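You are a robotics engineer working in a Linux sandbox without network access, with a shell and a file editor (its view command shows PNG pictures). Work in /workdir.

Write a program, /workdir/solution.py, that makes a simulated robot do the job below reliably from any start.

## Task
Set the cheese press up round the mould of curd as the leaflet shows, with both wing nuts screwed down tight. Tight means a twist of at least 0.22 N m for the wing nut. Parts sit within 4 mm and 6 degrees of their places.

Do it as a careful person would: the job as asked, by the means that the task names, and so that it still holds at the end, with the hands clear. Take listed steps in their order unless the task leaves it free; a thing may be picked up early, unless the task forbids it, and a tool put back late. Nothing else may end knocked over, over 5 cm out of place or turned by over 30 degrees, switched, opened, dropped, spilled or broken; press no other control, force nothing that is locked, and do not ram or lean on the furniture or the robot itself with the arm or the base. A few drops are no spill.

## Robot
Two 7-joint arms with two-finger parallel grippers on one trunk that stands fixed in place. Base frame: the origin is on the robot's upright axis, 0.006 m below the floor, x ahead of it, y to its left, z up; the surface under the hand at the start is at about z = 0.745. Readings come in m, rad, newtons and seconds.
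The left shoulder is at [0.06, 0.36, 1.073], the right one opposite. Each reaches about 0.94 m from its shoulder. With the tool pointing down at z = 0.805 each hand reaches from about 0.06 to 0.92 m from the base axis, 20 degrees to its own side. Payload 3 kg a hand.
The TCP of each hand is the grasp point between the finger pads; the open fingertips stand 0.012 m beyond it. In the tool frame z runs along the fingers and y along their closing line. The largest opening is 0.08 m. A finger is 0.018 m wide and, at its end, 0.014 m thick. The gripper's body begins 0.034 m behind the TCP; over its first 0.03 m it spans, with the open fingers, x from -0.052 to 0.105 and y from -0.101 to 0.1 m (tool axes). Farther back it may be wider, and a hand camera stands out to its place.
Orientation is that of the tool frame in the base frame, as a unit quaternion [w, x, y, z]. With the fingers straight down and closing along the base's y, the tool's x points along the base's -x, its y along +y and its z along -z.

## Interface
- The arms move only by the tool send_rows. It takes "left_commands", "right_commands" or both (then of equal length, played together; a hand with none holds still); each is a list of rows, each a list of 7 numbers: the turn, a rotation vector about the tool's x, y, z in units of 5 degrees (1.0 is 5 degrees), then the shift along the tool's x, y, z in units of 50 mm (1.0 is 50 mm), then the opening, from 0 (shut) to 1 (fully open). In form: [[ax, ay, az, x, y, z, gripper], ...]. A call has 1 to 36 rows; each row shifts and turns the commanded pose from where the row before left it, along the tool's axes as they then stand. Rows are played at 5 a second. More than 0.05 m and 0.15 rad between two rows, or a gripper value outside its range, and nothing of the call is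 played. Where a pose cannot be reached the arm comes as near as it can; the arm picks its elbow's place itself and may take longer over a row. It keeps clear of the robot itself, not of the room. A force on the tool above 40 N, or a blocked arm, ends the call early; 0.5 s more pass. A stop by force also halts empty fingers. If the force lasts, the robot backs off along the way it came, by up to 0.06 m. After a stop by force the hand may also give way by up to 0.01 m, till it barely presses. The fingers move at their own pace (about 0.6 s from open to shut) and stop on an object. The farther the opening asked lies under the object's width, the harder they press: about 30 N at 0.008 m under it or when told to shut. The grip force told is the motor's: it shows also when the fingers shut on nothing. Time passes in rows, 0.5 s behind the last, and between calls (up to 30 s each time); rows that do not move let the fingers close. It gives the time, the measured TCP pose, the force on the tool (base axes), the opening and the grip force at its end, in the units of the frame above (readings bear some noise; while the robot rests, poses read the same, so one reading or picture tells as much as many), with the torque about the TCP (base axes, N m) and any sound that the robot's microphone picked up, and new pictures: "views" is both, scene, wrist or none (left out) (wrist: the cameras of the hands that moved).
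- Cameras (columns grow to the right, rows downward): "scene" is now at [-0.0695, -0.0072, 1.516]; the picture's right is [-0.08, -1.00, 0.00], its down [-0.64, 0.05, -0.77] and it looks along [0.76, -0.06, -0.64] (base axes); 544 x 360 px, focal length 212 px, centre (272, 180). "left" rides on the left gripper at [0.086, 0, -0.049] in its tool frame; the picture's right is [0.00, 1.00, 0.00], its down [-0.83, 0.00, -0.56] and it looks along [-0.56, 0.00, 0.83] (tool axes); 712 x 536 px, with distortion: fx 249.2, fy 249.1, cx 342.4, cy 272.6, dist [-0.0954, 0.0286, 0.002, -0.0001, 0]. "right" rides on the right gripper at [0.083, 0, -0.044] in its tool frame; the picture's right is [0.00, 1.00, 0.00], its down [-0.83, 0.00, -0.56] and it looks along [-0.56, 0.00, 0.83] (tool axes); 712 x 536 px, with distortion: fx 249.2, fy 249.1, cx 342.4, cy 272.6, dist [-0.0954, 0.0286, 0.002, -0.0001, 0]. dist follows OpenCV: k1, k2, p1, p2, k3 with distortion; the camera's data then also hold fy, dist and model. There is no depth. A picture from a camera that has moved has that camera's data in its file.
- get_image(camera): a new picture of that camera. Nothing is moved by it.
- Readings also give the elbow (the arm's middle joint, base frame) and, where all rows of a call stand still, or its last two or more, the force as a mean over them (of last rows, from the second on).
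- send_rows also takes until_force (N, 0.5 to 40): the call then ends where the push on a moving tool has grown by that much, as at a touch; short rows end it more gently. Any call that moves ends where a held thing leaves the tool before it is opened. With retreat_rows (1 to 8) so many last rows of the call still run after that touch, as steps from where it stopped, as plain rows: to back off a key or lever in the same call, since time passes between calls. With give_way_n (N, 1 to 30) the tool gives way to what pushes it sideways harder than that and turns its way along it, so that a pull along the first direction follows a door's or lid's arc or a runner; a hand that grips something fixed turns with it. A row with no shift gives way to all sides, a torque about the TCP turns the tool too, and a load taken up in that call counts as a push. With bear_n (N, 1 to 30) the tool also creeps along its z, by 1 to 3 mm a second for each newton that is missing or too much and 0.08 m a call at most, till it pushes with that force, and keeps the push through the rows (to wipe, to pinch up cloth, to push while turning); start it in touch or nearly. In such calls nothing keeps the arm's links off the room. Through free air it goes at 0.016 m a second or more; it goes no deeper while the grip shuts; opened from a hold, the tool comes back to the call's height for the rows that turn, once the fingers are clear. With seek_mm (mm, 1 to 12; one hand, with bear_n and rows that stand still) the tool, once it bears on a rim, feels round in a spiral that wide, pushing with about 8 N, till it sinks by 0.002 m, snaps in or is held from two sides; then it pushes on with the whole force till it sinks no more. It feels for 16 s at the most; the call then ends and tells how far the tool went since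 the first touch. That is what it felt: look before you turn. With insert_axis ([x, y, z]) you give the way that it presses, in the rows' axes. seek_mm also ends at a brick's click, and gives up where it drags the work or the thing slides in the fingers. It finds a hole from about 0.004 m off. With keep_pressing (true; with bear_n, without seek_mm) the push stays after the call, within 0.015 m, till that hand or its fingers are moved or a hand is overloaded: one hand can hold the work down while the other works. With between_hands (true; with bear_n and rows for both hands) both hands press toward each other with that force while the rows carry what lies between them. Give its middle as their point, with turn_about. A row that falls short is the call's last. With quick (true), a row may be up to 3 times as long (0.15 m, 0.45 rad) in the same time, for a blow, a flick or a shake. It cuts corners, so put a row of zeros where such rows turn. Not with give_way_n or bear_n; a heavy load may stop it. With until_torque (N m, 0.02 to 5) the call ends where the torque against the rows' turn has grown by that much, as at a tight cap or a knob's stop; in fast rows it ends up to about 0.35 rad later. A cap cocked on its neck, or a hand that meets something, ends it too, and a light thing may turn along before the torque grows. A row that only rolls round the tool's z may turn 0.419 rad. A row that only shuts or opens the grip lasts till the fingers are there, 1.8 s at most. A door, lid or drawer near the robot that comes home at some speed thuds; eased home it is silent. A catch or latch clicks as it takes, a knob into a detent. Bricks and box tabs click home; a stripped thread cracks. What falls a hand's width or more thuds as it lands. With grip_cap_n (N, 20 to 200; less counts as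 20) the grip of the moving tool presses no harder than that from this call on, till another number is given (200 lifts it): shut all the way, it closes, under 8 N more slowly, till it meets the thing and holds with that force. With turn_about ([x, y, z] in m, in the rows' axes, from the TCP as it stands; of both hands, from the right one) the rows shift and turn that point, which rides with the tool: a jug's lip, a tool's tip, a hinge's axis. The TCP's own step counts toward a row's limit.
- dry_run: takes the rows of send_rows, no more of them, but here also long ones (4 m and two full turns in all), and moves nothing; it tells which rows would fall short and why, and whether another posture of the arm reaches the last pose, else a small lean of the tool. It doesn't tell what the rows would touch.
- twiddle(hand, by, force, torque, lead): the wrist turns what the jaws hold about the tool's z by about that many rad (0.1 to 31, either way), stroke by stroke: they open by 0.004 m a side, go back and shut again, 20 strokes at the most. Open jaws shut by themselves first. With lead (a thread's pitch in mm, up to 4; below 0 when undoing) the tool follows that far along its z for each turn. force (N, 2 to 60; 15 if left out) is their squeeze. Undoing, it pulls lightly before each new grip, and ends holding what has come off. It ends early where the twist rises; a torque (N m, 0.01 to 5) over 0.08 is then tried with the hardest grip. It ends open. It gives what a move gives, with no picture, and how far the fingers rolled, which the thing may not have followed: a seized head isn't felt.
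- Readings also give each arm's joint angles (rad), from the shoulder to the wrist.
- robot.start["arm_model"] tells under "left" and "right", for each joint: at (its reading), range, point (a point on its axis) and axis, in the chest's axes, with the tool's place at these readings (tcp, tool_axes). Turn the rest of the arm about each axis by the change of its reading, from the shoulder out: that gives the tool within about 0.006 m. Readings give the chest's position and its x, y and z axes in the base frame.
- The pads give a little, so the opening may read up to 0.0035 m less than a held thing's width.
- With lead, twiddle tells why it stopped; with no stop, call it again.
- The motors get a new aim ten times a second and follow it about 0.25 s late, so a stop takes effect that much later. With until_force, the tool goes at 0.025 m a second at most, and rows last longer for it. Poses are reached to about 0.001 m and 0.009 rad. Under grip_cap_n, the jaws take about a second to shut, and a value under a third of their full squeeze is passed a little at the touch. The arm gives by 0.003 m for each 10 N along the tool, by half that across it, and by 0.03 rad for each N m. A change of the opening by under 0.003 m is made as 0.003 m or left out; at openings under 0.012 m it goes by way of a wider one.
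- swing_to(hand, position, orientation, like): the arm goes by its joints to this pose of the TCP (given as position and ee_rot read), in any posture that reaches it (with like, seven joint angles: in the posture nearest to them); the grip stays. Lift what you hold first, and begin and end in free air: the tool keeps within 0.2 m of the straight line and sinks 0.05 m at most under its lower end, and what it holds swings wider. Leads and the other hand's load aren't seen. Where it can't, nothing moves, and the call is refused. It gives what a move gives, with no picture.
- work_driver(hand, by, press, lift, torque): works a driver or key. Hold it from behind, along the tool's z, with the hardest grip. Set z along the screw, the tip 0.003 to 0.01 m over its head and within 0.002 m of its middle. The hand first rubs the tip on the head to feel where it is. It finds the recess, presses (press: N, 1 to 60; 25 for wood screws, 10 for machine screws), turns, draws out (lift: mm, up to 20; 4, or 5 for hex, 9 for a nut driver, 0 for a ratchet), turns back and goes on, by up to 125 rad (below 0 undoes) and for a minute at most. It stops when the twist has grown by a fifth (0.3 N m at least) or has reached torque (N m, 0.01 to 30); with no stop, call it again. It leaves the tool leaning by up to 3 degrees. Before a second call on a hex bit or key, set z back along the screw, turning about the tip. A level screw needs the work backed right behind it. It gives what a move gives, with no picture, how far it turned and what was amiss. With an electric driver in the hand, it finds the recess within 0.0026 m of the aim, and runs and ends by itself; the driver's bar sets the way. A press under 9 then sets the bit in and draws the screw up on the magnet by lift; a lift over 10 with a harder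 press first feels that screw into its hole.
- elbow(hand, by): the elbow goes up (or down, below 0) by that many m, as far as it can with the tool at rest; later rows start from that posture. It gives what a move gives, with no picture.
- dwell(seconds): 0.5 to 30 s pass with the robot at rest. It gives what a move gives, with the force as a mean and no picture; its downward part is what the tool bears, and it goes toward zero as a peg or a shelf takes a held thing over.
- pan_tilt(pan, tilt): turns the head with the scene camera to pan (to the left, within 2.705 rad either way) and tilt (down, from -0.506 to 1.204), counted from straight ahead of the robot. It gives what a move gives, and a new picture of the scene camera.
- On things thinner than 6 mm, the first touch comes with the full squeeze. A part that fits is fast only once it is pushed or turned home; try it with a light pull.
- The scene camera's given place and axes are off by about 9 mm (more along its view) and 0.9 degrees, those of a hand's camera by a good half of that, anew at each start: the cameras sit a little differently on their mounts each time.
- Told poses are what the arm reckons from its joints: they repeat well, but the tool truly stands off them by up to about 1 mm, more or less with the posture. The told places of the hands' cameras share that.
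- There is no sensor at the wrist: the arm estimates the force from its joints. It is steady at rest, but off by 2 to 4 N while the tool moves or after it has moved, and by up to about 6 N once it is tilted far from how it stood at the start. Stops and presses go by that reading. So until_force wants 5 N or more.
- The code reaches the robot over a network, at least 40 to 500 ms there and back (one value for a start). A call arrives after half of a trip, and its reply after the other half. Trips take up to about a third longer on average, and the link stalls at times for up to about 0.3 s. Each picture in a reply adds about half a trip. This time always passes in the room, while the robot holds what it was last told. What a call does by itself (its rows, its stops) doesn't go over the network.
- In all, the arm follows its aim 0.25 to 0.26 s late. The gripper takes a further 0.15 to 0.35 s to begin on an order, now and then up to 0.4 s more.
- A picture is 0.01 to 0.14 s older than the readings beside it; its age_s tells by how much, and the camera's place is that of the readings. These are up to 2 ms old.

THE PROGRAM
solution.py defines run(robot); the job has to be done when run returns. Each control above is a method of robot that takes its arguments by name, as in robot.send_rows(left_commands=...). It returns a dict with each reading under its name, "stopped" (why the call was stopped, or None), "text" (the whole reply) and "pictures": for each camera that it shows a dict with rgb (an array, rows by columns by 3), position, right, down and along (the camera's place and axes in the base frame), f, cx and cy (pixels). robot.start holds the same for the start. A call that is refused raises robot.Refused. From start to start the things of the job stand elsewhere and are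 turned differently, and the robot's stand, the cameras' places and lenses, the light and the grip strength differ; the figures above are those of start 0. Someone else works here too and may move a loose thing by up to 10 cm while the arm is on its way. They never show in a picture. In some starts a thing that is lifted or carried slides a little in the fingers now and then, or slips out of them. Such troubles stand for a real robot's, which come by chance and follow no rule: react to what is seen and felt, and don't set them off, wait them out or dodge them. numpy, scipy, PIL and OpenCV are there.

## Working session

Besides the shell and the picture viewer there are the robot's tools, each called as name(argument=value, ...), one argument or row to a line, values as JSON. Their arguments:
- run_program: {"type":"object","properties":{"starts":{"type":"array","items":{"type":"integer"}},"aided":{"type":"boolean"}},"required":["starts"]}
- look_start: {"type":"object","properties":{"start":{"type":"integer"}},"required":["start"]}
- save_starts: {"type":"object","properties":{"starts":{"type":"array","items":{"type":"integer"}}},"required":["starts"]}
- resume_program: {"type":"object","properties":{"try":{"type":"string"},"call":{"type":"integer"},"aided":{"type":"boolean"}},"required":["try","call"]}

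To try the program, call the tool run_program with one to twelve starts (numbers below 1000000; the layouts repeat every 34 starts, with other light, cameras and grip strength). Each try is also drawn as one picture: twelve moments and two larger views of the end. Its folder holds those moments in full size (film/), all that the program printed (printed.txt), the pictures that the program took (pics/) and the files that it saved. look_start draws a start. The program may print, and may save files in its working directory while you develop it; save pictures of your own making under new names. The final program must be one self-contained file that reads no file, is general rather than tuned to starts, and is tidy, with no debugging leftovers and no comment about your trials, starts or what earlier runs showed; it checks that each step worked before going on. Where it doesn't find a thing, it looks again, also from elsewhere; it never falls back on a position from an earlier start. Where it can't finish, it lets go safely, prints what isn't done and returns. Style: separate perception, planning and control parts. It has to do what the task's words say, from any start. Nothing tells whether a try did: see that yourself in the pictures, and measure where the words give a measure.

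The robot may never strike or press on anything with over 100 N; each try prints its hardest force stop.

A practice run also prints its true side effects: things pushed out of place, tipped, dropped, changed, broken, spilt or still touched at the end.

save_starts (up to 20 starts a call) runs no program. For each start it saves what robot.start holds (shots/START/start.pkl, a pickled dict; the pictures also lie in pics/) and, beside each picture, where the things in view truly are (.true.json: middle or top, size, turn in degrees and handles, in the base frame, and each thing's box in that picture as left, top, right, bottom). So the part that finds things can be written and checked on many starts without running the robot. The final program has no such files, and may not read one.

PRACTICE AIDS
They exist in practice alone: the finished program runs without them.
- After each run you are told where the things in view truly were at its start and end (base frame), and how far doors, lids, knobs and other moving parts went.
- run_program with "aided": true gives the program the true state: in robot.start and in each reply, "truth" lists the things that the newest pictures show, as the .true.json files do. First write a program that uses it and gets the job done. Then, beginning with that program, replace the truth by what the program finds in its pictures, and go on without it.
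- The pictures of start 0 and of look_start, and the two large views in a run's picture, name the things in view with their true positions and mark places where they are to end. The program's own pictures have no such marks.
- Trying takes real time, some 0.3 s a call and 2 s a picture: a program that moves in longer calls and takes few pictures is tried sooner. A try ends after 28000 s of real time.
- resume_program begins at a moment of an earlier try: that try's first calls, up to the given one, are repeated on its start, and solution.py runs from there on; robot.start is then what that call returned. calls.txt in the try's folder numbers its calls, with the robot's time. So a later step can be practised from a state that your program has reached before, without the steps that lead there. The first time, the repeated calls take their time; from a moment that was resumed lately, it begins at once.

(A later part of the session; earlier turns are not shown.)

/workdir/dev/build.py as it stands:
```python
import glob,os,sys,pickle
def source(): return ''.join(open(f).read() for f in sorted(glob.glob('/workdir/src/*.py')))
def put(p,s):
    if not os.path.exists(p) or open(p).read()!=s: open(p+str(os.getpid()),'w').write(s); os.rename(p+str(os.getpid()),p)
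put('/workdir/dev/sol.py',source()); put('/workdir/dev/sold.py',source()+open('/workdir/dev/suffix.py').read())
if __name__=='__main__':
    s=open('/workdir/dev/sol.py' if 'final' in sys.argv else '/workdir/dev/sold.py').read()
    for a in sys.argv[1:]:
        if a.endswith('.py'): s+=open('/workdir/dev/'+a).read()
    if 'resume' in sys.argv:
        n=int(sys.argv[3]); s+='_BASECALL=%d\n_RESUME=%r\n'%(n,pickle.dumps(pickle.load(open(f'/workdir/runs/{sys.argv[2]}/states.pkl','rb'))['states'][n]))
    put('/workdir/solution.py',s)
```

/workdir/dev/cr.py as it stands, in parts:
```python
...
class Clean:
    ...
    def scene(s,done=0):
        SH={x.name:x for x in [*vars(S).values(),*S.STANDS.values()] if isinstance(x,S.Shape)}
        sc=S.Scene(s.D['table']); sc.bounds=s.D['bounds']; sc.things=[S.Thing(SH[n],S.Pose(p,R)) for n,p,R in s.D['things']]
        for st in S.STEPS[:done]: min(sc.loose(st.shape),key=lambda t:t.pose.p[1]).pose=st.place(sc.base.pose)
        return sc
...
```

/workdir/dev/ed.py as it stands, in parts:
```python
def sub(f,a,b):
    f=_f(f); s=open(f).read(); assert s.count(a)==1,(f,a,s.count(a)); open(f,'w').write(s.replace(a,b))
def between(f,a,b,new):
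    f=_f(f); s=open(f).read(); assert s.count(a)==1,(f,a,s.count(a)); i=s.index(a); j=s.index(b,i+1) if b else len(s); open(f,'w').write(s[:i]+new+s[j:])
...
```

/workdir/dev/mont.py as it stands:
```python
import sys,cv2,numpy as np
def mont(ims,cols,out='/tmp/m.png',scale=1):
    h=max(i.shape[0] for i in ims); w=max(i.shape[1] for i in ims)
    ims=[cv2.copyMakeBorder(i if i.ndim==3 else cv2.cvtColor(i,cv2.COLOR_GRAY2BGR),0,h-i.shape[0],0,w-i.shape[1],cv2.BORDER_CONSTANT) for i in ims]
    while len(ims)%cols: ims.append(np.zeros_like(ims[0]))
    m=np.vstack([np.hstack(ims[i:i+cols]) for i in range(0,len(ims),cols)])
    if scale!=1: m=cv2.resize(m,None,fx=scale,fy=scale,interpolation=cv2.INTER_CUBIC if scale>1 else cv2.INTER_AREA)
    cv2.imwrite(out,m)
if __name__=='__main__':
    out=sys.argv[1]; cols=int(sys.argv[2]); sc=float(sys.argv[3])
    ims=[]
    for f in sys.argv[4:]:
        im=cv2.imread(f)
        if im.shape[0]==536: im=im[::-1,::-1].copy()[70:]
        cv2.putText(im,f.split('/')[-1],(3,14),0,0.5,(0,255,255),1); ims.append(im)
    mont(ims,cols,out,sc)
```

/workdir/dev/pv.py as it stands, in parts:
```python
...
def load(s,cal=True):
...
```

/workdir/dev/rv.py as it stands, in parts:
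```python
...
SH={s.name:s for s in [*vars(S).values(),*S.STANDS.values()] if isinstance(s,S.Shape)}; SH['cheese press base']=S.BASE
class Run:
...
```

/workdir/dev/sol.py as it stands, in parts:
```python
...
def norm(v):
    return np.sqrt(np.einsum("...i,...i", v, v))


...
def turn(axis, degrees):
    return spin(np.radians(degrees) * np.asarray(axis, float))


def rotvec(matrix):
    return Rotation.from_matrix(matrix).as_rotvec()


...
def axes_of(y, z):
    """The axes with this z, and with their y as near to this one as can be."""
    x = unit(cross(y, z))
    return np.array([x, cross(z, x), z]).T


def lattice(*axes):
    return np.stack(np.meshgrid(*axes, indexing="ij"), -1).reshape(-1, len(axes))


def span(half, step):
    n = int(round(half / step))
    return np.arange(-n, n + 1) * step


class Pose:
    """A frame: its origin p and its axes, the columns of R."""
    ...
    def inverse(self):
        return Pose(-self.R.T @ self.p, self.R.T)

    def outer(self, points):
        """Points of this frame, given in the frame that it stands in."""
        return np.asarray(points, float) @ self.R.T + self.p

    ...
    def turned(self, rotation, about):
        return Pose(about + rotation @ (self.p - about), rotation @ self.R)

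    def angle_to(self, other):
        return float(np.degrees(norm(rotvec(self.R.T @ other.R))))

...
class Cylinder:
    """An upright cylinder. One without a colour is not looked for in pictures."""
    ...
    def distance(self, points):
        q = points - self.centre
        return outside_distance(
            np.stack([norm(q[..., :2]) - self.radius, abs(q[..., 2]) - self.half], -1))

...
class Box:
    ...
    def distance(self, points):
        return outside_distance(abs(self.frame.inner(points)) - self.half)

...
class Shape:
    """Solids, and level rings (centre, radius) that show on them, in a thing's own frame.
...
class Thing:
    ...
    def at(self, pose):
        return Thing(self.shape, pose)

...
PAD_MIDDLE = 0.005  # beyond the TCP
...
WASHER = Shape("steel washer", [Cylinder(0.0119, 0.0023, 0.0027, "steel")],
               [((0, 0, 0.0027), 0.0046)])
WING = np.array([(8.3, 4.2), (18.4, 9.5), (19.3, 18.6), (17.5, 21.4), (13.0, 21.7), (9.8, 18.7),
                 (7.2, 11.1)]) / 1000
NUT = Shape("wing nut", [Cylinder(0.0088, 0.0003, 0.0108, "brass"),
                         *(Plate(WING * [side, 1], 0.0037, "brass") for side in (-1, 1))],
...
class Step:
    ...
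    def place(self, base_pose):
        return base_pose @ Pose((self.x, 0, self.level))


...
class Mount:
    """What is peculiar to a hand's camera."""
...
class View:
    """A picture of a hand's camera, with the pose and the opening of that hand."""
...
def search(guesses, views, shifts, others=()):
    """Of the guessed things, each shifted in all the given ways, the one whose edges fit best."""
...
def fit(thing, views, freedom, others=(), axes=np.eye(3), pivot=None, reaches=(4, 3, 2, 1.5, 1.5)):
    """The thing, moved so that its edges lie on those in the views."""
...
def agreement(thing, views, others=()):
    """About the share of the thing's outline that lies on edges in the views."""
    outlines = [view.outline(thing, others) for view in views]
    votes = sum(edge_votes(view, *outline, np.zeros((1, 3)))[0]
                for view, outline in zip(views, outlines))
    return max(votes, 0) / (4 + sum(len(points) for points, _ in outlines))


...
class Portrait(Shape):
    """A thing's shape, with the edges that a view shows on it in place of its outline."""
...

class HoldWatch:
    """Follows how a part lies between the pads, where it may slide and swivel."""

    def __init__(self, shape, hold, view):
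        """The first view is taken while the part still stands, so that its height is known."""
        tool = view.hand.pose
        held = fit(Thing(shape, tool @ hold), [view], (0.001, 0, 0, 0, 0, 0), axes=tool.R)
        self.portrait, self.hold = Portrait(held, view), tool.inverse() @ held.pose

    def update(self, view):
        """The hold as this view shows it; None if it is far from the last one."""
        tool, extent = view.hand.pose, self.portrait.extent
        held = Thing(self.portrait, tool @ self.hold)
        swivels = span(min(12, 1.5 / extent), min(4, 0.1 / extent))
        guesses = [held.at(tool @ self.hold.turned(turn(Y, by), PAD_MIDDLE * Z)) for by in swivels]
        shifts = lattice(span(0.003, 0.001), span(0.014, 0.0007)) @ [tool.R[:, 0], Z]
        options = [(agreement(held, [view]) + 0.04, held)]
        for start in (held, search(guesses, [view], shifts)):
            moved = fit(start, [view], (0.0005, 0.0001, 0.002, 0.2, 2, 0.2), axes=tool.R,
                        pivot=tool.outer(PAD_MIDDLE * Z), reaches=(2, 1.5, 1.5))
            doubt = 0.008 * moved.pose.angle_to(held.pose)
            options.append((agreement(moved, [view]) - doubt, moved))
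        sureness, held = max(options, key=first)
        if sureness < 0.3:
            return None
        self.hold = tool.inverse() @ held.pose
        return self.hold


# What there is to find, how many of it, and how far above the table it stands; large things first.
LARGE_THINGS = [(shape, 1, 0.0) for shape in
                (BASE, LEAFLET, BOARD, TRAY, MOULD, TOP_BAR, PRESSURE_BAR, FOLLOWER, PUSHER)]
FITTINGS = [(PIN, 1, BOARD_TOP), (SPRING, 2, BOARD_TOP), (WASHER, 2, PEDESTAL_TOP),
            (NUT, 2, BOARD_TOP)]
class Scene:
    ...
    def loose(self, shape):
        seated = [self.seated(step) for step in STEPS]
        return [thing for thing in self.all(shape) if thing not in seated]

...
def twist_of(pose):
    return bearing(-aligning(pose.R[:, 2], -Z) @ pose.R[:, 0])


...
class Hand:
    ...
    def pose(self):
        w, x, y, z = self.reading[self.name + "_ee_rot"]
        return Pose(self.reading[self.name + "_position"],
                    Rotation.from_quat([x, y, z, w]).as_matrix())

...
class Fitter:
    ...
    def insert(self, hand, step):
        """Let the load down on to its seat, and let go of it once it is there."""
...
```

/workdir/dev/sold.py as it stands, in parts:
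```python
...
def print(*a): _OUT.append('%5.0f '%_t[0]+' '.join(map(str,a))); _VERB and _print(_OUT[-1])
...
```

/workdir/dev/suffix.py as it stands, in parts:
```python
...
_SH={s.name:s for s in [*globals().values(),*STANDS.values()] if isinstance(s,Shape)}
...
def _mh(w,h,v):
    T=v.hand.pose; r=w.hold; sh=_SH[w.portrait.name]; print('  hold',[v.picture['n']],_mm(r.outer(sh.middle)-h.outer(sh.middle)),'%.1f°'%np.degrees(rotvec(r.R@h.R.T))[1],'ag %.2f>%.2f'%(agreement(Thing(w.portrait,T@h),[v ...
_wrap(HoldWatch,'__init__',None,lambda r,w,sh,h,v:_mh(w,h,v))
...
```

```bash
cd /workdir/dev; cat > holdtest2.py <<'E'
"hold sequences of aided runs, tracked anew; prints the changes with the true error relative to the first view's"
from rv import *
import collections, os
if not os.path.exists('/tmp/holds.pkl'):
    seqs=[]
    for r in sorted(glob.glob('/workdir/runs/02[3-6]_start*')):
        try: R=Run(r.split('/')[-1])
        except Exception: continue
        V=R.D['views']; log=open(r+'/log.txt').read().split('\n'); prev=''
        import re
        for l in log:
            m=re.search(r'  hold \[(\d+)\]',l)
            if m:
                i=int(m[1])
                if 'shut' in prev:
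                    ld=V[i+1]['load'] if i+1<R.n else None; cur=ld and dict(run=r[14:],name=ld[0],hold=ld[1:],views=[]); ld and seqs.append(cur)
                if cur:
                    p=R.imgs[i]['pictures'][V[i]['hand']]; M=R.M[V[i]['hand']]
                    cur['views'].append((i,p,(M.error.p,M.error.R,M.grey,M.place.p,M.place.R),V[i]['gap'],[t for t in R.imgs[i].get('truth',[]) if t['name']==cur['name']]))
            prev=l
    pickle.dump(seqs,open('/tmp/holds.pkl','wb'))
def view(i,p,M,gap,tr):
    p=dict(p); p['rgb']=cv2.imdecode(p.pop('png'),1); v=S.View(p,S.Mount(S.Pose(*M[:2]),M[2],S.Pose(*M[3:])),None,gap); v.tr=tr; v.i=i; return v
def err(sh,v,h):
    P=v.hand.pose@h
    if not v.tr: return np.full(4,np.nan)
    t=min(v.tr,key=lambda t:S.norm(np.array(t['centre'])-P.p)); k=S.Thing(sh,P).skin
    return np.r_[1000*((k.min(0)+k.max(0))/2-t['centre'])@S.turn(S.Z,S.twist_of(v.hand.pose)),P.tilt-t['tilt']]
if __name__=='__main__':
  E=collections.defaultdict(list)
  for q in pickle.load(open('/tmp/holds.pkl','rb')):
    if sys.argv[1:] and not any(a in q['name'] for a in sys.argv[1:]): continue
    sh=SH[q['name']]; V=[view(*x) for x in q['views']]; w=S.HoldWatch(sh,S.Pose(*q['hold']),V[0]); e0=err(sh,V[0],w.hold); e0[3]=0
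    for v in V[1:]:
        h=w.hold; r=w.update(v); e=err(sh,v,w.hold)-e0; E[q['name']].append(e); T=v.hand.pose
        if r is None or abs(e[0])>1.7 or abs(e[2])>2.2 or abs(e[3])>3 or (sh.extent<.03 and h.angle_to(w.hold)>.01):
            print(q['run'],q['name'],v.i,bool(r),(w.hold.outer(sh.middle)-h.outer(sh.middle))*1000,'%.1f°'%np.degrees(S.rotvec(w.hold.R@h.R.T))[1],'ag %.2f>%.2f'%tuple(S.agreement(S.Thing(w.portrait,T@x),[v]) for x in (h,w.hold)),'err',e)
  for n,L in E.items(): print(n,len(L),np.nanstd(L,0),np.nanmax(np.abs(L),0))
E
python - <<'E'
from ed import *
between('d','class HoldWatch:','# What there is to find','''class HoldWatch:
    """Follows how a part lies between the pads, where it may slide up or down, and swivel."""

    def __init__(self, shape, hold, view):
        """The first view is taken while the part still stands, so that its height is known."""
        tool = view.hand.pose
        held = fit(Thing(shape, tool @ hold), [view], (0.001, 0, 0, 0, 0, 0), axes=tool.R)
        self.portrait, self.hold = Portrait(held, view), tool.inverse() @ held.pose
        pad = lattice([0], [0], PAD_MIDDLE + span(0.007, 0.0005))
        gaps = held.distance(tool.outer(pad)).clip(0)
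        self.pinch = pad[gaps < gaps.min() + 0.001].mean(0)

    def update(self, view):
        """The hold as this view shows it; None if it is far from the last one."""
        tool, extent = view.hand.pose, self.portrait.extent
        held = Thing(self.portrait, tool @ self.hold)
        swivels = span(min(12, 1.5 / extent), min(4, 0.1 / extent))
        guesses = [held.at(tool @ self.hold.turned(turn(Y, by), self.pinch)) for by in swivels]
        options = [(agreement(held, [view]) + 0.04, held)]
        for start in (held, search(guesses, [view], span(0.014, 0.0005)[:, None] * Z)):
            moved = fit(start, [view], (0.00005, 0.0001, 0.002, 0.2, 2, 0.2),
                        axes=axes_of(tool.R[:, 1], Z), pivot=tool.outer(self.pinch),
                        reaches=(2, 1.5, 1.5))
            doubt = 0.008 * moved.pose.angle_to(held.pose)
            options.append((agreement(moved, [view]) - doubt, moved))
        sureness, held = max(options, key=first)
        if sureness < 0.3:
            return None
        self.hold = tool.inverse() @ held.pose
        return self.hold


''')
E
sed -n 1,30p ed.py; time python holdtest2.py
```

```text
def sub(f,a,b):
    f=_f(f); s=open(f).read(); assert s.count(a)==1,(f,a,s.count(a)); open(f,'w').write(s.replace(a,b))
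def between(f,a,b,new):
    f=_f(f); s=open(f).read(); assert s.count(a)==1,(f,a,s.count(a)); i=s.index(a); j=s.index(b,i+1) if b else len(s); open(f,'w').write(s[:i]+new+s[j:])
import glob
def _f(f): return f if '/' in f else glob.glob('/workdir/src/'+f+'_*')[0]
023_start11 press spring 122 True [-0.  0. -0.] -0.0° ag 0.50>0.50 err [   2.59    1.1     0.42 -163.18]
023_start11 press spring 126 True [-0.  0.  0.] -0.0° ag 0.60>0.60 err [  -0.15    0.18   -0.69 -179.86]
023_start11 press spring 127 True [-0.  0. -0.] -0.0° ag 0.58>0.58 err [   0.28    0.25    0.13 -179.84]
023_start11 press spring 128 True [ 0. -0.  0.] 0.0° ag 0.57>0.57 err [  -0.47   -0.39    0.36 -179.62]
023_start14 steel washer 96 True [ 0.41 -0.29 -1.87] -3.3° ag 0.31>0.50 err [-3.5  -1.66  3.21 -3.86]
023_start14 steel washer 97 True [ 0. -0. -0.] -0.0° ag 0.54>0.54 err [-4.03 -1.19  2.96 -3.65]
023_start14 steel washer 98 True [ 0. -0.  0.] -0.0° ag 0.46>0.46 err [-2.86 -1.3   2.66  1.69]
023_start14 wing nut 133 True [-0. -0. -0.] -0.0° ag 0.72>0.72 err [-3.54 -1.54 -1.38 -0.92]
023_start14 gauge pin 186 True [ 0.  0. -0.] 0.0° ag 0.61>0.61 err [ 1.36  0.62 -4.22 -1.91]
023_start14 gauge pin 204 True [-0.  0. -0.] -0.0° ag 0.61>0.61 err [-1.76 -3.53  0.37 -0.95]
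023_start15 steel washer 90 True [-0.05  0.02 -0.62] -1.6° ag 0.62>0.69 err [-1.28  0.51  1.26 -0.91]
023_start16 steel washer 137 True [-0.08 -0.02 -0.39] -3.5° ag 0.49>0.62 err [-0.51 -0.26 -0.01  0.16]
023_start18 pressure bar 44 True [-0.  0.  0.] -0.0° ag 0.85>0.85 err [-1.4  -0.52  4.37 -3.54]
023_start3 steel washer 82 True [-0.14  0.01 -0.87] -7.3° ag 0.35>0.63 err [-0.13  0.07 -0.25  0.26]
023_start3 steel washer 95 True [-0.2  -0.05 -1.3 ] -10.3° ag 0.30>0.62 err [-1.62 -1.04  0.69  0.4 ]
023_start4 steel washer 107 True [0.   0.01 0.33] -0.0° ag 0.54>0.61 err [ 0.79  0.27 -0.21  0.08]
023_start4 wing nut 112 True [-0.02  0.    1.82] 0.3° ag 0.29>0.56 err [ 0.3   0.45 -0.27  0.57]
023_start4 wing nut 119 True [-0.26 -0.05  3.55] 3.3° ag 0.21>0.55 err [ 0.75 -0.62  0.87  2.69]
023_start4 wing nut 120 True [-0.  0.  0.] -0.0° ag 0.53>0.53 err [ 0.   -0.25  0.51  3.06]
023_start5 steel washer 96 True [-0.08  0.11 -0.54] -4.1° ag 0.45>0.53 err [0.37 0.35 0.27 4.16]
023_start5 steel washer 97 True [0.05 0.01 0.57] 4.1° ag 0.50>0.58 err [ 0.45 -0.07 -0.62  0.07]
025_start22 wing nut 106 True [-0.    0.    2.54] 0.2° ag 0.15>0.52 err [ 0.11 -0.26 -0.05  0.17]
025_start23 steel washer 90 True [-0.05  0.02  0.08] -1.9° ag 0.53>0.60 err [ 0.18  0.58  0.07 -0.32]
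025_start25 steel washer 92 True [-0.25 -0.01 -0.45] -15.2° ag 0.21>0.63 err [ 0.03  0.29 -0.01  0.48]
025_start26 wing nut 94 True [ 0.01 -0.06  2.95] 0.5° ag 0.16>0.60 err [ 0.36 -0.42  0.3   0.15]
025_start28 steel washer 166 True [-0.15 -0.02  6.21] -8.1° ag 0.12>0.38 err [ 0.28 -1.17 -0.5   8.26]
025_start28 steel washer 167 True [-0. -0.  0.] -0.0° ag 0.32>0.32 err [-0.17 -0.36 -0.97  8.28]
025_start28 steel washer 168 True [ 1.32  0.02 -1.53] 8.6° ag 0.31>0.47 err [-1.23 -0.89  1.09  1.01]
025_start29 pusher block 53 True [0. 0. 0.] -0.0° ag 0.68>0.68 err [   0.01   -0.79   -0.92 -179.72]
025_start29 pusher block 57 True [0. 0. 0.] -0.0° ag 0.55>0.55 err [  -0.33    0.3     0.05 -179.83]
025_start29 pusher block 58 True [-0.  0.  0.] 0.0° ag 0.63>0.63 err [  -0.19    0.02   -0.17 -179.72]
025_start29 pusher block 59 True [-0.  0.  0.] 0.0° ag 0.63>0.63 err [   0.03    0.12   -0.16 -179.8 ]
025_start29 pusher block 60 True [ 0.  0. -0.] -0.0° ag 0.64>0.64 err [  -0.2     0.45   -0.64 -179.78]
025_start29 pusher block 61 True [ 0. -0.  0.] -0.0° ag 0.63>0.63 err [   0.13    0.41    0.08 -178.47]
025_start29 pusher block 62 True [ 0. -0.  0.] 0.0° ag 0.64>0.64 err [  -0.47    0.31   -0.85 -178.46]
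025_start29 pusher block 63 True [ 0. -0.  0.] -0.0° ag 0.54>0.54 err [  -0.34    0.29   -0.6  -179.7 ]
025_start29 pusher block 64 True [ 0.  0. -0.] 0.0° ag 0.63>0.63 err [  -0.23    0.13   -0.13 -179.81]
025_start29 pusher block 65 True [-0.  0.  0.] 0.0° ag 0.63>0.63 err [  -0.16    0.48   -0.09 -179.77]
025_start29 pusher block 66 True [-0.  0. -0.] -0.0° ag 0.63>0.63 err [  -0.37    0.07   -0.41 -179.78]
025_start29 pusher block 67 True [-0.  0. -0.] 0.0° ag 0.63>0.63 err [  -0.2     0.4    -0.23 -179.9 ]
025_start29 pusher block 68 True [ 0. -0.  0.] -0.0° ag 0.63>0.63 err [  -0.09   -0.37   -0.27 -178.44]
025_start29 pusher block 69 True [ 0. -0. -0.] -0.0° ag 0.54>0.54 err [  -0.71    0.03   -0.41 -179.91]
025_start29 pusher block 70 True [0. 0. 0.] 0.0° ag 0.62>0.62 err [   0.09   -0.09   -0.68 -179.6 ]
025_start29 pusher block 71 True [-0. -0.  0.] 0.0° ag 0.63>0.63 err [  -0.09    0.16    0.03 -179.89]
025_start29 pusher block 72 True [-0. -0.  0.] -0.0° ag 0.64>0.64 err [  -0.51   -0.3    -0.8  -179.88]
025_start29 pusher block 73 True [0. 0. 0.] -0.0° ag 0.63>0.63 err [  -0.48   -0.02   -0.09 -179.87]
025_start29 pusher block 74 True [-0.  0.  0.] -0.0° ag 0.63>0.63 err [   0.13    0.31   -0.6  -179.86]
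025_start29 pusher block 75 True [-0. -0.  0.] 0.0° ag 0.53>0.53 err [  -0.83    0.08    0.08 -179.84]
025_start29 pusher block 76 True [-0. -0.  0.] 0.0° ag 0.61>0.61 err [  -0.62    0.48   -0.1  -179.83]
025_start29 pusher block 77 True [ 0. -0. -0.] 0.0° ag 0.63>0.63 err [  -0.24   -0.12   -0.18 -179.83]
025_start29 pusher block 78 True [ 0. -0. -0.] 0.0° ag 0.63>0.63 err [  -0.11   -0.01   -0.41 -179.84]
025_start29 pusher block 79 True [0. 0. 0.] 0.0° ag 0.62>0.62 err [  -0.28    0.76   -0.12 -179.67]
025_start29 pusher block 80 True [ 0. -0. -0.] -0.0° ag 0.64>0.64 err [  -0.49    0.7    -0.62 -179.68]
025_start29 pusher block 143 True [ 0.  0. -0.] -0.0° ag 0.70>0.70 err [  -0.13    0.92   -1.73 -179.84]
025_start29 pusher block 147 True [ 0. -0. -0.] 0.0° ag 0.51>0.51 err [  -0.13    0.41   -0.25 -179.84]
025_start29 pusher block 148 True [ 0. -0.  0.] -0.0° ag 0.64>0.64 err [   0.05    1.06   -0.26 -179.78]
025_start29 pusher block 149 True [-0.  0.  0.] -0.0° ag 0.64>0.64 err [  -0.21    0.85    0.02 -178.78]
025_start29 pusher block 150 True [0. 0. 0.] -0.0° ag 0.64>0.64 err [  -0.15    0.02   -0.47 -178.78]
025_start29 pusher block 151 True [ 0. -0.  0.] 0.0° ag 0.64>0.64 err [   0.54    0.59    0.01 -179.71]
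025_start29 pusher block 152 True [ 0. -0.  0.] 0.0° ag 0.65>0.65 err [   0.34    0.17   -0.09 -179.67]
025_start29 pusher block 153 True [0. 0. 0.] -0.0° ag 0.54>0.54 err [   0.2     0.02   -0.89 -179.69]
025_start29 pusher block 154 True [ 0. -0.  0.] 0.0° ag 0.65>0.65 err [  -0.48    0.62   -0.75 -178.8 ]
025_start29 pusher block 155 True [ 0. -0.  0.] -0.0° ag 0.64>0.64 err [  -0.29    0.5    -0.22 -179.52]
025_start29 pusher block 156 True [-0.  0.  0.] 0.0° ag 0.64>0.64 err [   0.01    1.11   -0.3  -179.51]
025_start29 pusher block 157 True [0. 0. 0.] -0.0° ag 0.62>0.62 err [   0.24    0.14   -0.07 -178.76]
025_start29 pusher block 158 True [-0.  0.  0.] 0.0° ag 0.65>0.65 err [   0.35    1.13   -0.28 -178.79]
025_start29 pusher block 159 True [ 0. -0.  0.] -0.0° ag 0.56>0.56 err [   0.66    0.55    0.07 -178.8 ]
025_start29 pusher block 160 True [-0. -0. -0.] -0.0° ag 0.63>0.63 err [  -0.17    0.59    0.01 -179.52]
025_start29 pusher block 161 True [-0. -0.  0.] -0.0° ag 0.64>0.64 err [   0.34   -0.01   -0.14 -178.8 ]
025_start29 pusher block 162 True [ 0. -0.  0.] -0.0° ag 0.64>0.64 err [   0.02    0.11   -0.11 -178.81]
025_start29 pusher block 163 True [0. 0. 0.] -0.0° ag 0.63>0.63 err [   0.29    0.68   -0.2  -178.83]
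025_start29 pusher block 164 True [ 0. -0. -0.] 0.0° ag 0.63>0.63 err [   0.17    0.15   -0.1  -178.87]
025_start29 pusher block 165 True [ 0.  0. -0.] -0.0° ag 0.54>0.54 err [   0.31    0.94   -0.69 -178.69]
025_start29 pusher block 166 True [ 0. -0.  0.] 0.0° ag 0.63>0.63 err [   0.14    0.72   -0.21 -178.82]
025_start29 pusher block 167 True [ 0. -0. -0.] 0.0° ag 0.61>0.61 err [   0.54    0.51   -0.06 -179.49]
025_start29 pusher block 168 True [ 0. -0.  0.] 0.0° ag 0.63>0.63 err [   0.22    0.43   -0.29 -179.51]
025_start29 pusher block 169 True [ 0. -0.  0.] 0.0° ag 0.63>0.63 err [   0.07    1.1     0.15 -178.82]
025_start29 pusher block 170 True [0. 0. 0.] -0.0° ag 0.63>0.63 err [  -0.25    0.83   -0.37 -179.85]
025_start29 pusher block 187 True [-0. -0. -0.] -0.0° ag 0.54>0.54 err [  -0.32    0.52   -0.68 -179.72]
025_start29 pusher block 188 True [0. 0. 0.] 0.0° ag 0.63>0.63 err [   0.47    0.54    0.08 -179.82]
025_start29 pusher block 189 True [ 0. -0. -0.] -0.0° ag 0.64>0.64 err [   0.12    0.23   -0.22 -179.65]
025_start29 pusher block 190 True [0. 0. 0.] -0.0° ag 0.62>0.62 err [   0.31    0.67   -0.72 -179.65]
025_start29 pusher block 191 True [0. 0. 0.] -0.0° ag 0.65>0.65 err [   0.51    0.29   -0.09 -179.8 ]
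025_start29 pusher block 192 True [0. 0. 0.] -0.0° ag 0.64>0.64 err [   0.15    0.31   -0.09 -179.8 ]
025_start29 pusher block 193 True [-0. -0.  0.] 0.0° ag 0.62>0.62 err [   0.71    0.1    -0.63 -179.56]
025_start29 pusher block 194 True [ 0. -0. -0.] -0.0° ag 0.63>0.63 err [   0.34    0.52   -0.12 -179.75]
025_start29 pusher block 195 True [-0. -0.  0.] -0.0° ag 0.65>0.65 err [   0.23    1.08    0.04 -179.71]
025_start29 pusher block 196 True [-0.  0. -0.] 0.0° ag 0.62>0.62 err [   0.69    0.69   -0.65 -179.71]
025_start29 pusher block 197 True [-0.  0.  0.] -0.0° ag 0.66>0.66 err [   0.08   -0.01    0.09 -179.63]
025_start29 pusher block 198 True [ 0.  0. -0.] 0.0° ag 0.63>0.63 err [   0.57    0.56   -0.   -179.66]
025_start29 pusher block 199 True [ 0.  0. -0.] 0.0° ag 0.62>0.62 err [  -0.03   -0.05   -0.31 -179.58]
025_start29 pusher block 200 True [ 0. -0.  0.] 0.0° ag 0.63>0.63 err [   0.21    1.07   -0.76 -179.76]
025_start29 pusher block 201 True [ 0. -0. -0.] 0.0° ag 0.66>0.66 err [  -0.1     0.38    0.1  -179.71]
025_start29 pusher block 202 True [ 0. -0.  0.] -0.0° ag 0.63>0.63 err [   0.23    0.79   -0.6  -179.73]
025_start29 pusher block 203 True [ 0. -0.  0.] -0.0° ag 0.64>0.64 err [   0.49    0.43   -0.1  -179.89]
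025_start29 pusher block 204 True [0. 0. 0.] 0.0° ag 0.62>0.62 err [   0.66    0.49   -0.36 -179.86]
025_start29 pusher block 205 True [ 0.  0. -0.] -0.0° ag 0.59>0.59 err [  -0.07    0.57   -0.19 -179.84]
025_start29 pusher block 206 True [0. 0. 0.] -0.0° ag 0.64>0.64 err [   0.18    0.81   -0.22 -179.68]
025_start29 pusher block 207 True [-0.  0.  0.] 0.0° ag 0.64>0.64 err [   0.2     0.3    -0.18 -179.84]
025_start29 pusher block 208 True [0. 0. 0.] -0.0° ag 0.61>0.61 err [   0.53    0.48   -0.03 -179.83]
025_start29 pusher block 209 True [-0.  0.  0.] 0.0° ag 0.64>0.64 err [   0.34    0.41    0.   -179.84]
025_start29 pusher block 210 True [ 0. -0.  0.] -0.0° ag 0.62>0.62 err [  -0.3     0.59    0.09 -179.84]
025_start29 press spring 253 True [-1.2  -0.17  1.68] -0.6° ag 0.37>0.45 err [ 0.73 -0.25 -0.23  0.6 ]
025_start29 steel washer 281 True [-0.02 -0.01  0.06] -2.4° ag 0.55>0.61 err [ 0.87  0.52 -0.36  0.42]
025_start30 wing nut 98 True [-0.44  0.01  0.31] 5.5° ag 0.37>0.47 err [ 1.7  -0.2  -0.08  5.17]
025_start30 wing nut 99 True [ 0. -0.  0.] -0.0° ag 0.43>0.43 err [1.35 0.41 0.16 5.63]
025_start30 wing nut 100 True [-0.  0.  0.] -0.0° ag 0.34>0.34 err [ 0.23 -0.23  0.69 -6.04]
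025_start31 steel washer 77 False [0. 0. 0.] 0.0° ag 0.25>0.25 err [-0.61 -0.3   0.17  0.21]
026_start0 steel washer 87 True [-0.1   0.08  0.5 ] -4.0° ag 0.40>0.49 err [-0.16  0.2  -0.21  4.02]
026_start23 steel washer 152 True [-0.16  0.01 -0.14] -8.5° ag 0.28>0.59 err [ 0.4  -0.25 -0.61  2.23]
026_start32 gauge pin 158 True [0. 0. 0.] 0.0° ag 0.61>0.61 err [-4.28  1.01 -1.32 -0.69]
026_start33 pusher block 57 True [ 0.  0. -0.] 0.0° ag 0.84>0.84 err [-1.16 -0.23 -2.28 -0.53]
026_start7 wing nut 140 True [ 0.   -0.02  2.89] 0.1° ag 0.21>0.50 err [-0.81  0.01  0.23  0.14]
026_start8 steel washer 102 True [-0.07  0.12  0.36] -3.3° ag 0.49>0.56 err [ 0.24 -0.61 -0.9   2.9 ]
026_start9 steel washer 97 True [ 0.   -0.07  2.83] 0.0° ag 0.06>0.64 err [ 1.04 -0.06  0.73  0.25]
whey tray 108 [0.57 0.4  0.4  0.21] [1.45 1.41 1.   0.74]
cheese mould 108 [0.54 0.61 0.5  0.25] [1.32 1.63 1.83 0.84]
follower disc 110 [0.47 0.48 0.53 0.26] [1.36 1.33 1.26 0.78]
pusher block 186 [ 0.47  0.48  0.46 87.92] [  1.16   1.4    2.28 179.91]
pressure bar 176 [0.49 0.49 0.59 0.42] [1.4  1.33 4.37 3.54]
press spring 217 [ 0.52  0.51  0.45 23.63] [  2.59   1.56   1.29 179.86]
top bar 234 [0.5  0.42 0.4  0.34] [1.54 1.05 1.24 0.97]
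steel washer 244 [0.66 0.52 0.6  1.11] [4.03 1.66 3.21 8.28]
wing nut 226 [0.56 0.49 0.48 0.76] [3.54 1.61 1.38 6.04]
gauge pin 108 [0.7  0.58 0.67 0.59] [4.28 3.53 4.22 1.91]
real	3m36.664s
user	3m31.767s
sys	0m8.380s
```

```bash
cd /workdir/dev; sed -i 's/P.tilt-t\[.tilt.\]\]/S.wrap(P.tilt-t["tilt"],180)]/' holdtest2.py; cat > /tmp/h3.py <<'E'
import sys; sys.path.insert(0,'/workdir/dev')
import build, sol as S, runpy
mode=sys.argv.pop(1)
FULL=S.Shape("w",[S.Cylinder(0.0119,0.0002,0.0027,"steel")],[((0,0,0.0027),0.0046)])
S.Portrait=lambda t,v: FULL if mode=='full' else t.shape
runpy.run_path('/workdir/dev/holdtest2.py',run_name='__main__')
E
python /tmp/h3.py thin washer > /tmp/a.txt & python /tmp/h3.py full washer > /tmp/b.txt; wait; cut -c1-140 /tmp/a.txt | sed 's/steel washer //'; cut -c1-140 /tmp/b.txt| sed 's/steel washer //'
```

```text
023_start10 79 True [-0.35  0.04  0.76] -8.0° ag 0.45>0.57 err [-0.55  0.19 -0.61  7.89]
023_start10 80 True [ 0.  0. -0.] 0.0° ag 0.50>0.50 err [-0.38  0.83 -0.47  7.26]
023_start10 81 True [ 0.  0. -0.] -0.0° ag 0.68>0.68 err [-0.25 -0.19 -0.59  6.75]
023_start14 96 True [ 0.42 -0.04 -1.86] -4.0° ag 0.34>0.55 err [-3.53 -1.42  3.2  -3.19]
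023_start14 97 True [ 0.  0. -0.] -0.0° ag 0.60>0.60 err [-4.05 -0.95  2.96 -2.98]
023_start14 98 True [-0.21 -0.07  0.68] -4.7° ag 0.58>0.66 err [-3.03 -1.12  1.94  1.67]
023_start15 90 True [-0.05  0.06 -0.64] -2.5° ag 0.64>0.75 err [-1.31  0.55  1.27 -0.01]
023_start16 128 True [-0.43  0.01  1.1 ] -7.4° ag 0.49>0.61 err [ 0.7  -0.19 -1.41  7.5 ]
023_start16 129 True [0. 0. 0.] 0.0° ag 0.47>0.47 err [ 0.66 -0.16 -1.78  6.45]
023_start16 130 True [-0.  0.  0.] -0.0° ag 0.70>0.70 err [ 0.91 -0.05 -1.13  6.41]
023_start16 137 True [-0.08  0.   -0.18] -3.9° ag 0.54>0.68 err [-0.52 -0.25 -0.23  0.54]
023_start17 86 True [ 0.    0.05 -0.39] 0.1° ag 0.66>0.71 err [ 0.35 -0.57  0.89  0.25]
023_start19 92 True [ 0.01  0.02 -0.44] 0.5° ag 0.65>0.71 err [-0.49 -0.07  1.07  0.58]
023_start3 82 True [-0.15  0.02 -0.63] -8.1° ag 0.37>0.72 err [-0.14  0.08 -0.49  1.06]
023_start3 95 True [-0.18  0.   -1.06] -10.3° ag 0.35>0.67 err [-1.64 -0.98  0.45  0.46]
023_start4 107 True [-0.    0.04  0.35] 0.0° ag 0.65>0.71 err [ 0.79  0.3  -0.23  0.07]
025_start22 92 True [ 0.01  0.04 -0.36] 1.1° ag 0.77>0.82 err [ 0.36 -0.    0.28  0.98]
025_start23 81 True [ 0.02  0.07 -0.23] 0.9° ag 0.62>0.69 err [ 1.01  0.47 -0.19  0.85]
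025_start24 77 True [ 0.02  0.06 -0.31] 1.3° ag 0.62>0.68 err [0.32 0.35 1.34 1.23]
025_start25 92 True [-0.3   0.02  0.05] -16.7° ag 0.15>0.70 err [ 0.06  0.32 -0.51  1.99]
025_start26 80 True [ 0.01  0.05 -0.38] 1.0° ag 0.68>0.74 err [-0.13  0.14  0.6   0.79]
025_start28 166 True [-0.17 -0.01  6.47] -8.3° ag 0.06>0.48 err [ 0.3  -1.15 -0.77  8.45]
025_start28 167 True [0. 0. 0.] -0.0° ag 0.39>0.39 err [-0.15 -0.35 -1.24  8.47]
025_start28 168 True [ 1.29  0.01 -1.81] 7.4° ag 0.41>0.52 err [-1.2  -0.9   1.1  -0.42]
025_start29 281 True [-0.01  0.01  0.08] -1.8° ag 0.65>0.71 err [ 0.88  0.54 -0.38 -0.18]
025_start30 83 True [-0.    0.04 -0.34] -0.1° ag 0.44>0.48 err [0.91 0.06 0.14 0.11]
026_start1 88 True [ 0.01  0.03 -0.36] 1.2° ag 0.61>0.68 err [-1.23 -0.    0.29  1.13]
026_start1 90 True [-0.01  0.02  0.31] -0.4° ag 0.47>0.51 err [-1.04 -0.02  0.05  0.65]
026_start12 102 True [-0.04 -0.01  0.15] -1.2° ag 0.62>0.67 err [-0.8  -0.47 -0.95  0.98]
026_start23 152 True [-0.12  0.01  0.17] -7.1° ag 0.35>0.67 err [ 0.4  -0.25 -0.91  0.87]
026_start33 107 True [-0.32 -0.01  0.75] -6.8° ag 0.52>0.62 err [ 0.14  1.08 -0.78  6.46]
026_start33 108 True [-0. -0.  0.] 0.0° ag 0.53>0.53 err [-0.33  1.01 -1.71  6.62]
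026_start33 109 True [ 0. -0. -0.] 0.0° ag 0.54>0.54 err [-0.55  0.64 -0.62  6.68]
026_start33 110 True [ 0. -0.  0.] -0.0° ag 0.49>0.49 err [-0.67  0.65 -0.65  6.66]
026_start33 111 True [0. 0. 0.] 0.0° ag 0.66>0.66 err [-0.17  0.94 -0.63  6.68]
026_start9 97 True [0.02 0.04 2.68] 0.4° ag 0.00>0.69 err [1.02 0.06 0.88 0.48]
244 [0.66 0.51 0.67 1.74] [4.05 1.42 3.2  8.47]
023_start13 102 True [-0.04 -0.01  0.04] -2.0° ag 0.60>0.66 err [ 0.12 -0.76  0.01  0.98]
023_start14 96 True [ 0.66 -0.03 -2.35] -1.2° ag 0.24>0.56 err [-3.58 -1.41  3.74 -6.04]
023_start14 97 True [-0. -0.  0.] 0.0° ag 0.58>0.58 err [-4.11 -0.94  3.5  -5.83]
023_start14 98 True [ 0. -0.  0.] -0.0° ag 0.55>0.55 err [-2.88 -1.04  3.2   3.87]
023_start15 90 True [-0.05  0.05 -0.55] -2.9° ag 0.57>0.67 err [-1.31  0.54  1.19  0.44]
023_start16 137 True [-0.1   0.01 -0.09] -4.5° ag 0.55>0.69 err [-0.52 -0.24 -0.32  1.09]
023_start17 95 True [-0.01  0.04  0.26] -1.8° ag 0.64>0.70 err [-0.84  0.59 -0.65  1.8 ]
023_start3 82 True [-0.15  0.04 -0.59] -8.3° ag 0.29>0.61 err [-0.14  0.1  -0.52  1.32]
023_start3 95 True [-0.19  0.02 -1.03] -10.5° ag 0.33>0.57 err [-1.63 -0.96  0.42  0.63]
023_start4 107 True [-0.02  0.02  0.53] -1.0° ag 0.59>0.68 err [ 0.79  0.28 -0.41  1.02]
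023_start5 98 True [-0.04  0.01  0.22] -1.3° ag 0.40>0.47 err [-0.19  0.3  -1.12  1.35]
025_start23 90 True [-0.05  0.01  0.28] -2.4° ag 0.49>0.60 err [ 0.17  0.57 -0.14  0.21]
025_start25 92 True [-0.24  0.03 -0.32] -14.4° ag 0.25>0.61 err [ 0.04  0.33 -0.13 -0.35]
025_start27 93 True [-0.02  0.04  0.19] -0.5° ag 0.49>0.54 err [0.14 0.16 0.23 0.48]
025_start28 166 True [-0.03  0.01  5.66] -0.4° ag 0.04>0.48 err [ 0.31 -1.13  0.06  0.6 ]
025_start28 174 True [-0.14 -0.07 -0.21] -1.2° ag 0.53>0.59 err [ 0.02 -1.25  0.49 -1.41]
025_start28 183 True [-0.03  0.04  0.07] -1.6° ag 0.59>0.65 err [ 0.38 -0.15  0.21  1.74]
025_start29 278 True [ 0.02 -0.01  0.2 ] -2.0° ag 0.58>0.69 err [ 0.76  0.23 -0.38 -0.06]
026_start23 152 True [-0.14 -0.04  0.25] -7.7° ag 0.38>0.61 err [ 0.4  -0.29 -0.99  1.45]
026_start9 97 True [0.   0.03 2.76] -0.0° ag 0.13>0.70 err [1.04 0.04 0.8  0.23]
244 [0.64 0.51 0.62 0.83] [4.11 1.41 3.74 6.04]
```

```bash
cd /workdir/dev; python - <<'E'
from ed import *
sub('b','''               [((0, 0, 0.0027), 0.0046)])
''','''               [((0, 0, 0.0027), 0.0046)])
WASHER_UP_CLOSE = Shape("washer with its rim", [Cylinder(0.0119, 0.0002, 0.0027, "steel")],
                        WASHER.rings)
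''')
sub('d','''        self.portrait, self.hold = Portrait(held, view), tool.inverse() @ held.pose
''','''        self.hold = tool.inverse() @ held.pose
        # What shows on a washer is only what it mirrors.
        self.portrait = WASHER_UP_CLOSE if shape is WASHER else Portrait(held, view)
''')
sub('/workdir/dev/suffix.py',"sh=_SH[w.portrait.name]","sh=WASHER if w.portrait is WASHER_UP_CLOSE else _SH[w.portrait.name]")
E
python - <<'E'
from cr import *
C=Clean('029_start384'); sc=C.scene(9); w=sc.loose(S.WASHER)[0]; v=C.view(367,.023); W=S.HoldWatch(S.WASHER,v.hand.pose.inverse()@w.pose,v); print(W.pinch); ims=[]; h0=W.hold
for n in sorted(C.F):
    if 367<n<=419:
        v=C.view(n,.023); h=W.hold; r=W.update(v); T=v.hand.pose
        prof=[max(S.agreement(S.Thing(W.portrait,T@h0.turned(S.turn(S.Y,b),W.pinch)+z*S.Z),[v]) for z in S.span(.002,.0005)) for b in range(-60,61,6)]
        print(n,bool(r),'%.1f°'%np.degrees(S.rotvec(W.hold.R@h0.R.T))[1],'ag %.2f>%.2f'%tuple(S.agreement(S.Thing(W.portrait,T@x),[v]) for x in (h,W.hold)),' '.join('%2.0f'%(100*p) for p in prof))
E
```

```text
[0.     0.     0.0045]
372 True 0.0° ag 0.76>0.76 29 30 34 34 35 37 37 40 42 60 76 57 45 35 28 21  4 12 27 53 51
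374 True -0.0° ag 0.74>0.74 31 33 36 36 36 38 38 41 42 57 74 57 43 34 26 19  2 11 26 52 50
379 True 8.8° ag 0.34>0.73  9 10  8  9  9 12 18 23 25 30 42 67 62 50 33 33 23 34 54 52 41
381 True 8.8° ag 0.74>0.74 16 15 11 13 12 13 19 24 25 32 39 69 62 48 34 38 26 33 54 52 40
386 False 8.8° ag 0.00>0.00 10  9  8 11 11  9  8 14 10  6  9 13 11 22 30 41 42 44 32 21  4
388 False 8.8° ag 0.04>0.04 19 22 23 24 23 25 23 17 18 18 19 31 25 27 33 44 47 50 53 31 24
391 True 8.8° ag 0.23>0.42  8  5  5  6  5  6 11 13 17 26 30 38 39 33 40 42 51 50 49 38 36
393 True 8.8° ag 0.34>0.34  9 10 16 18 18 18 17 14 14 21 27 30 28 34 32 49 54 54 38 34 30
398 False 8.8° ag 0.00>0.00 17 17 19 22 19 16 13  7  6  1  0  0  3 14 25 50 45 26 18  4  0
400 False 8.8° ag 0.00>0.00 16 16 18 20 18 13 13  9  7  4  6  3 12 21 30 50 55 33 23 11  6
402 False 8.8° ag 0.00>0.00 15 16 16 17 13 10 10  9  6  2  0  0  6 17 26 46 44 21 16  0  0
404 False 8.8° ag 0.03>0.03 13 14 16 19 15 13 12  9  9  7  5  6  9 24 30 50 51 29 14  6  8
406 True 21.1° ag 0.21>0.41  3  2  3  4  3  6  9 10 14 21 24 27 25 32 36 61 52 48 36 29 32
408 True 32.7° ag 0.31>0.53 11 12 18 20 20 21 18 15 11 10 11 15 10 27 31 48 58 40 21 16 23
413 True 19.3° ag 0.07>0.58 18 19 19 19 16 15 12 11  9 11 15 12 28 51 46 58 43 40 23 24 18
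415 True 19.3° ag 0.59>0.59 13 15 17 19 19 20 20 18 15 16 22 21 36 54 44 57 44 41 28 37 31
419 False 19.3° ag 0.00>0.00 32 35 40 37 35 33 43 50 42 29 20 19  9  0  0  0  0  0  0  3 13
```

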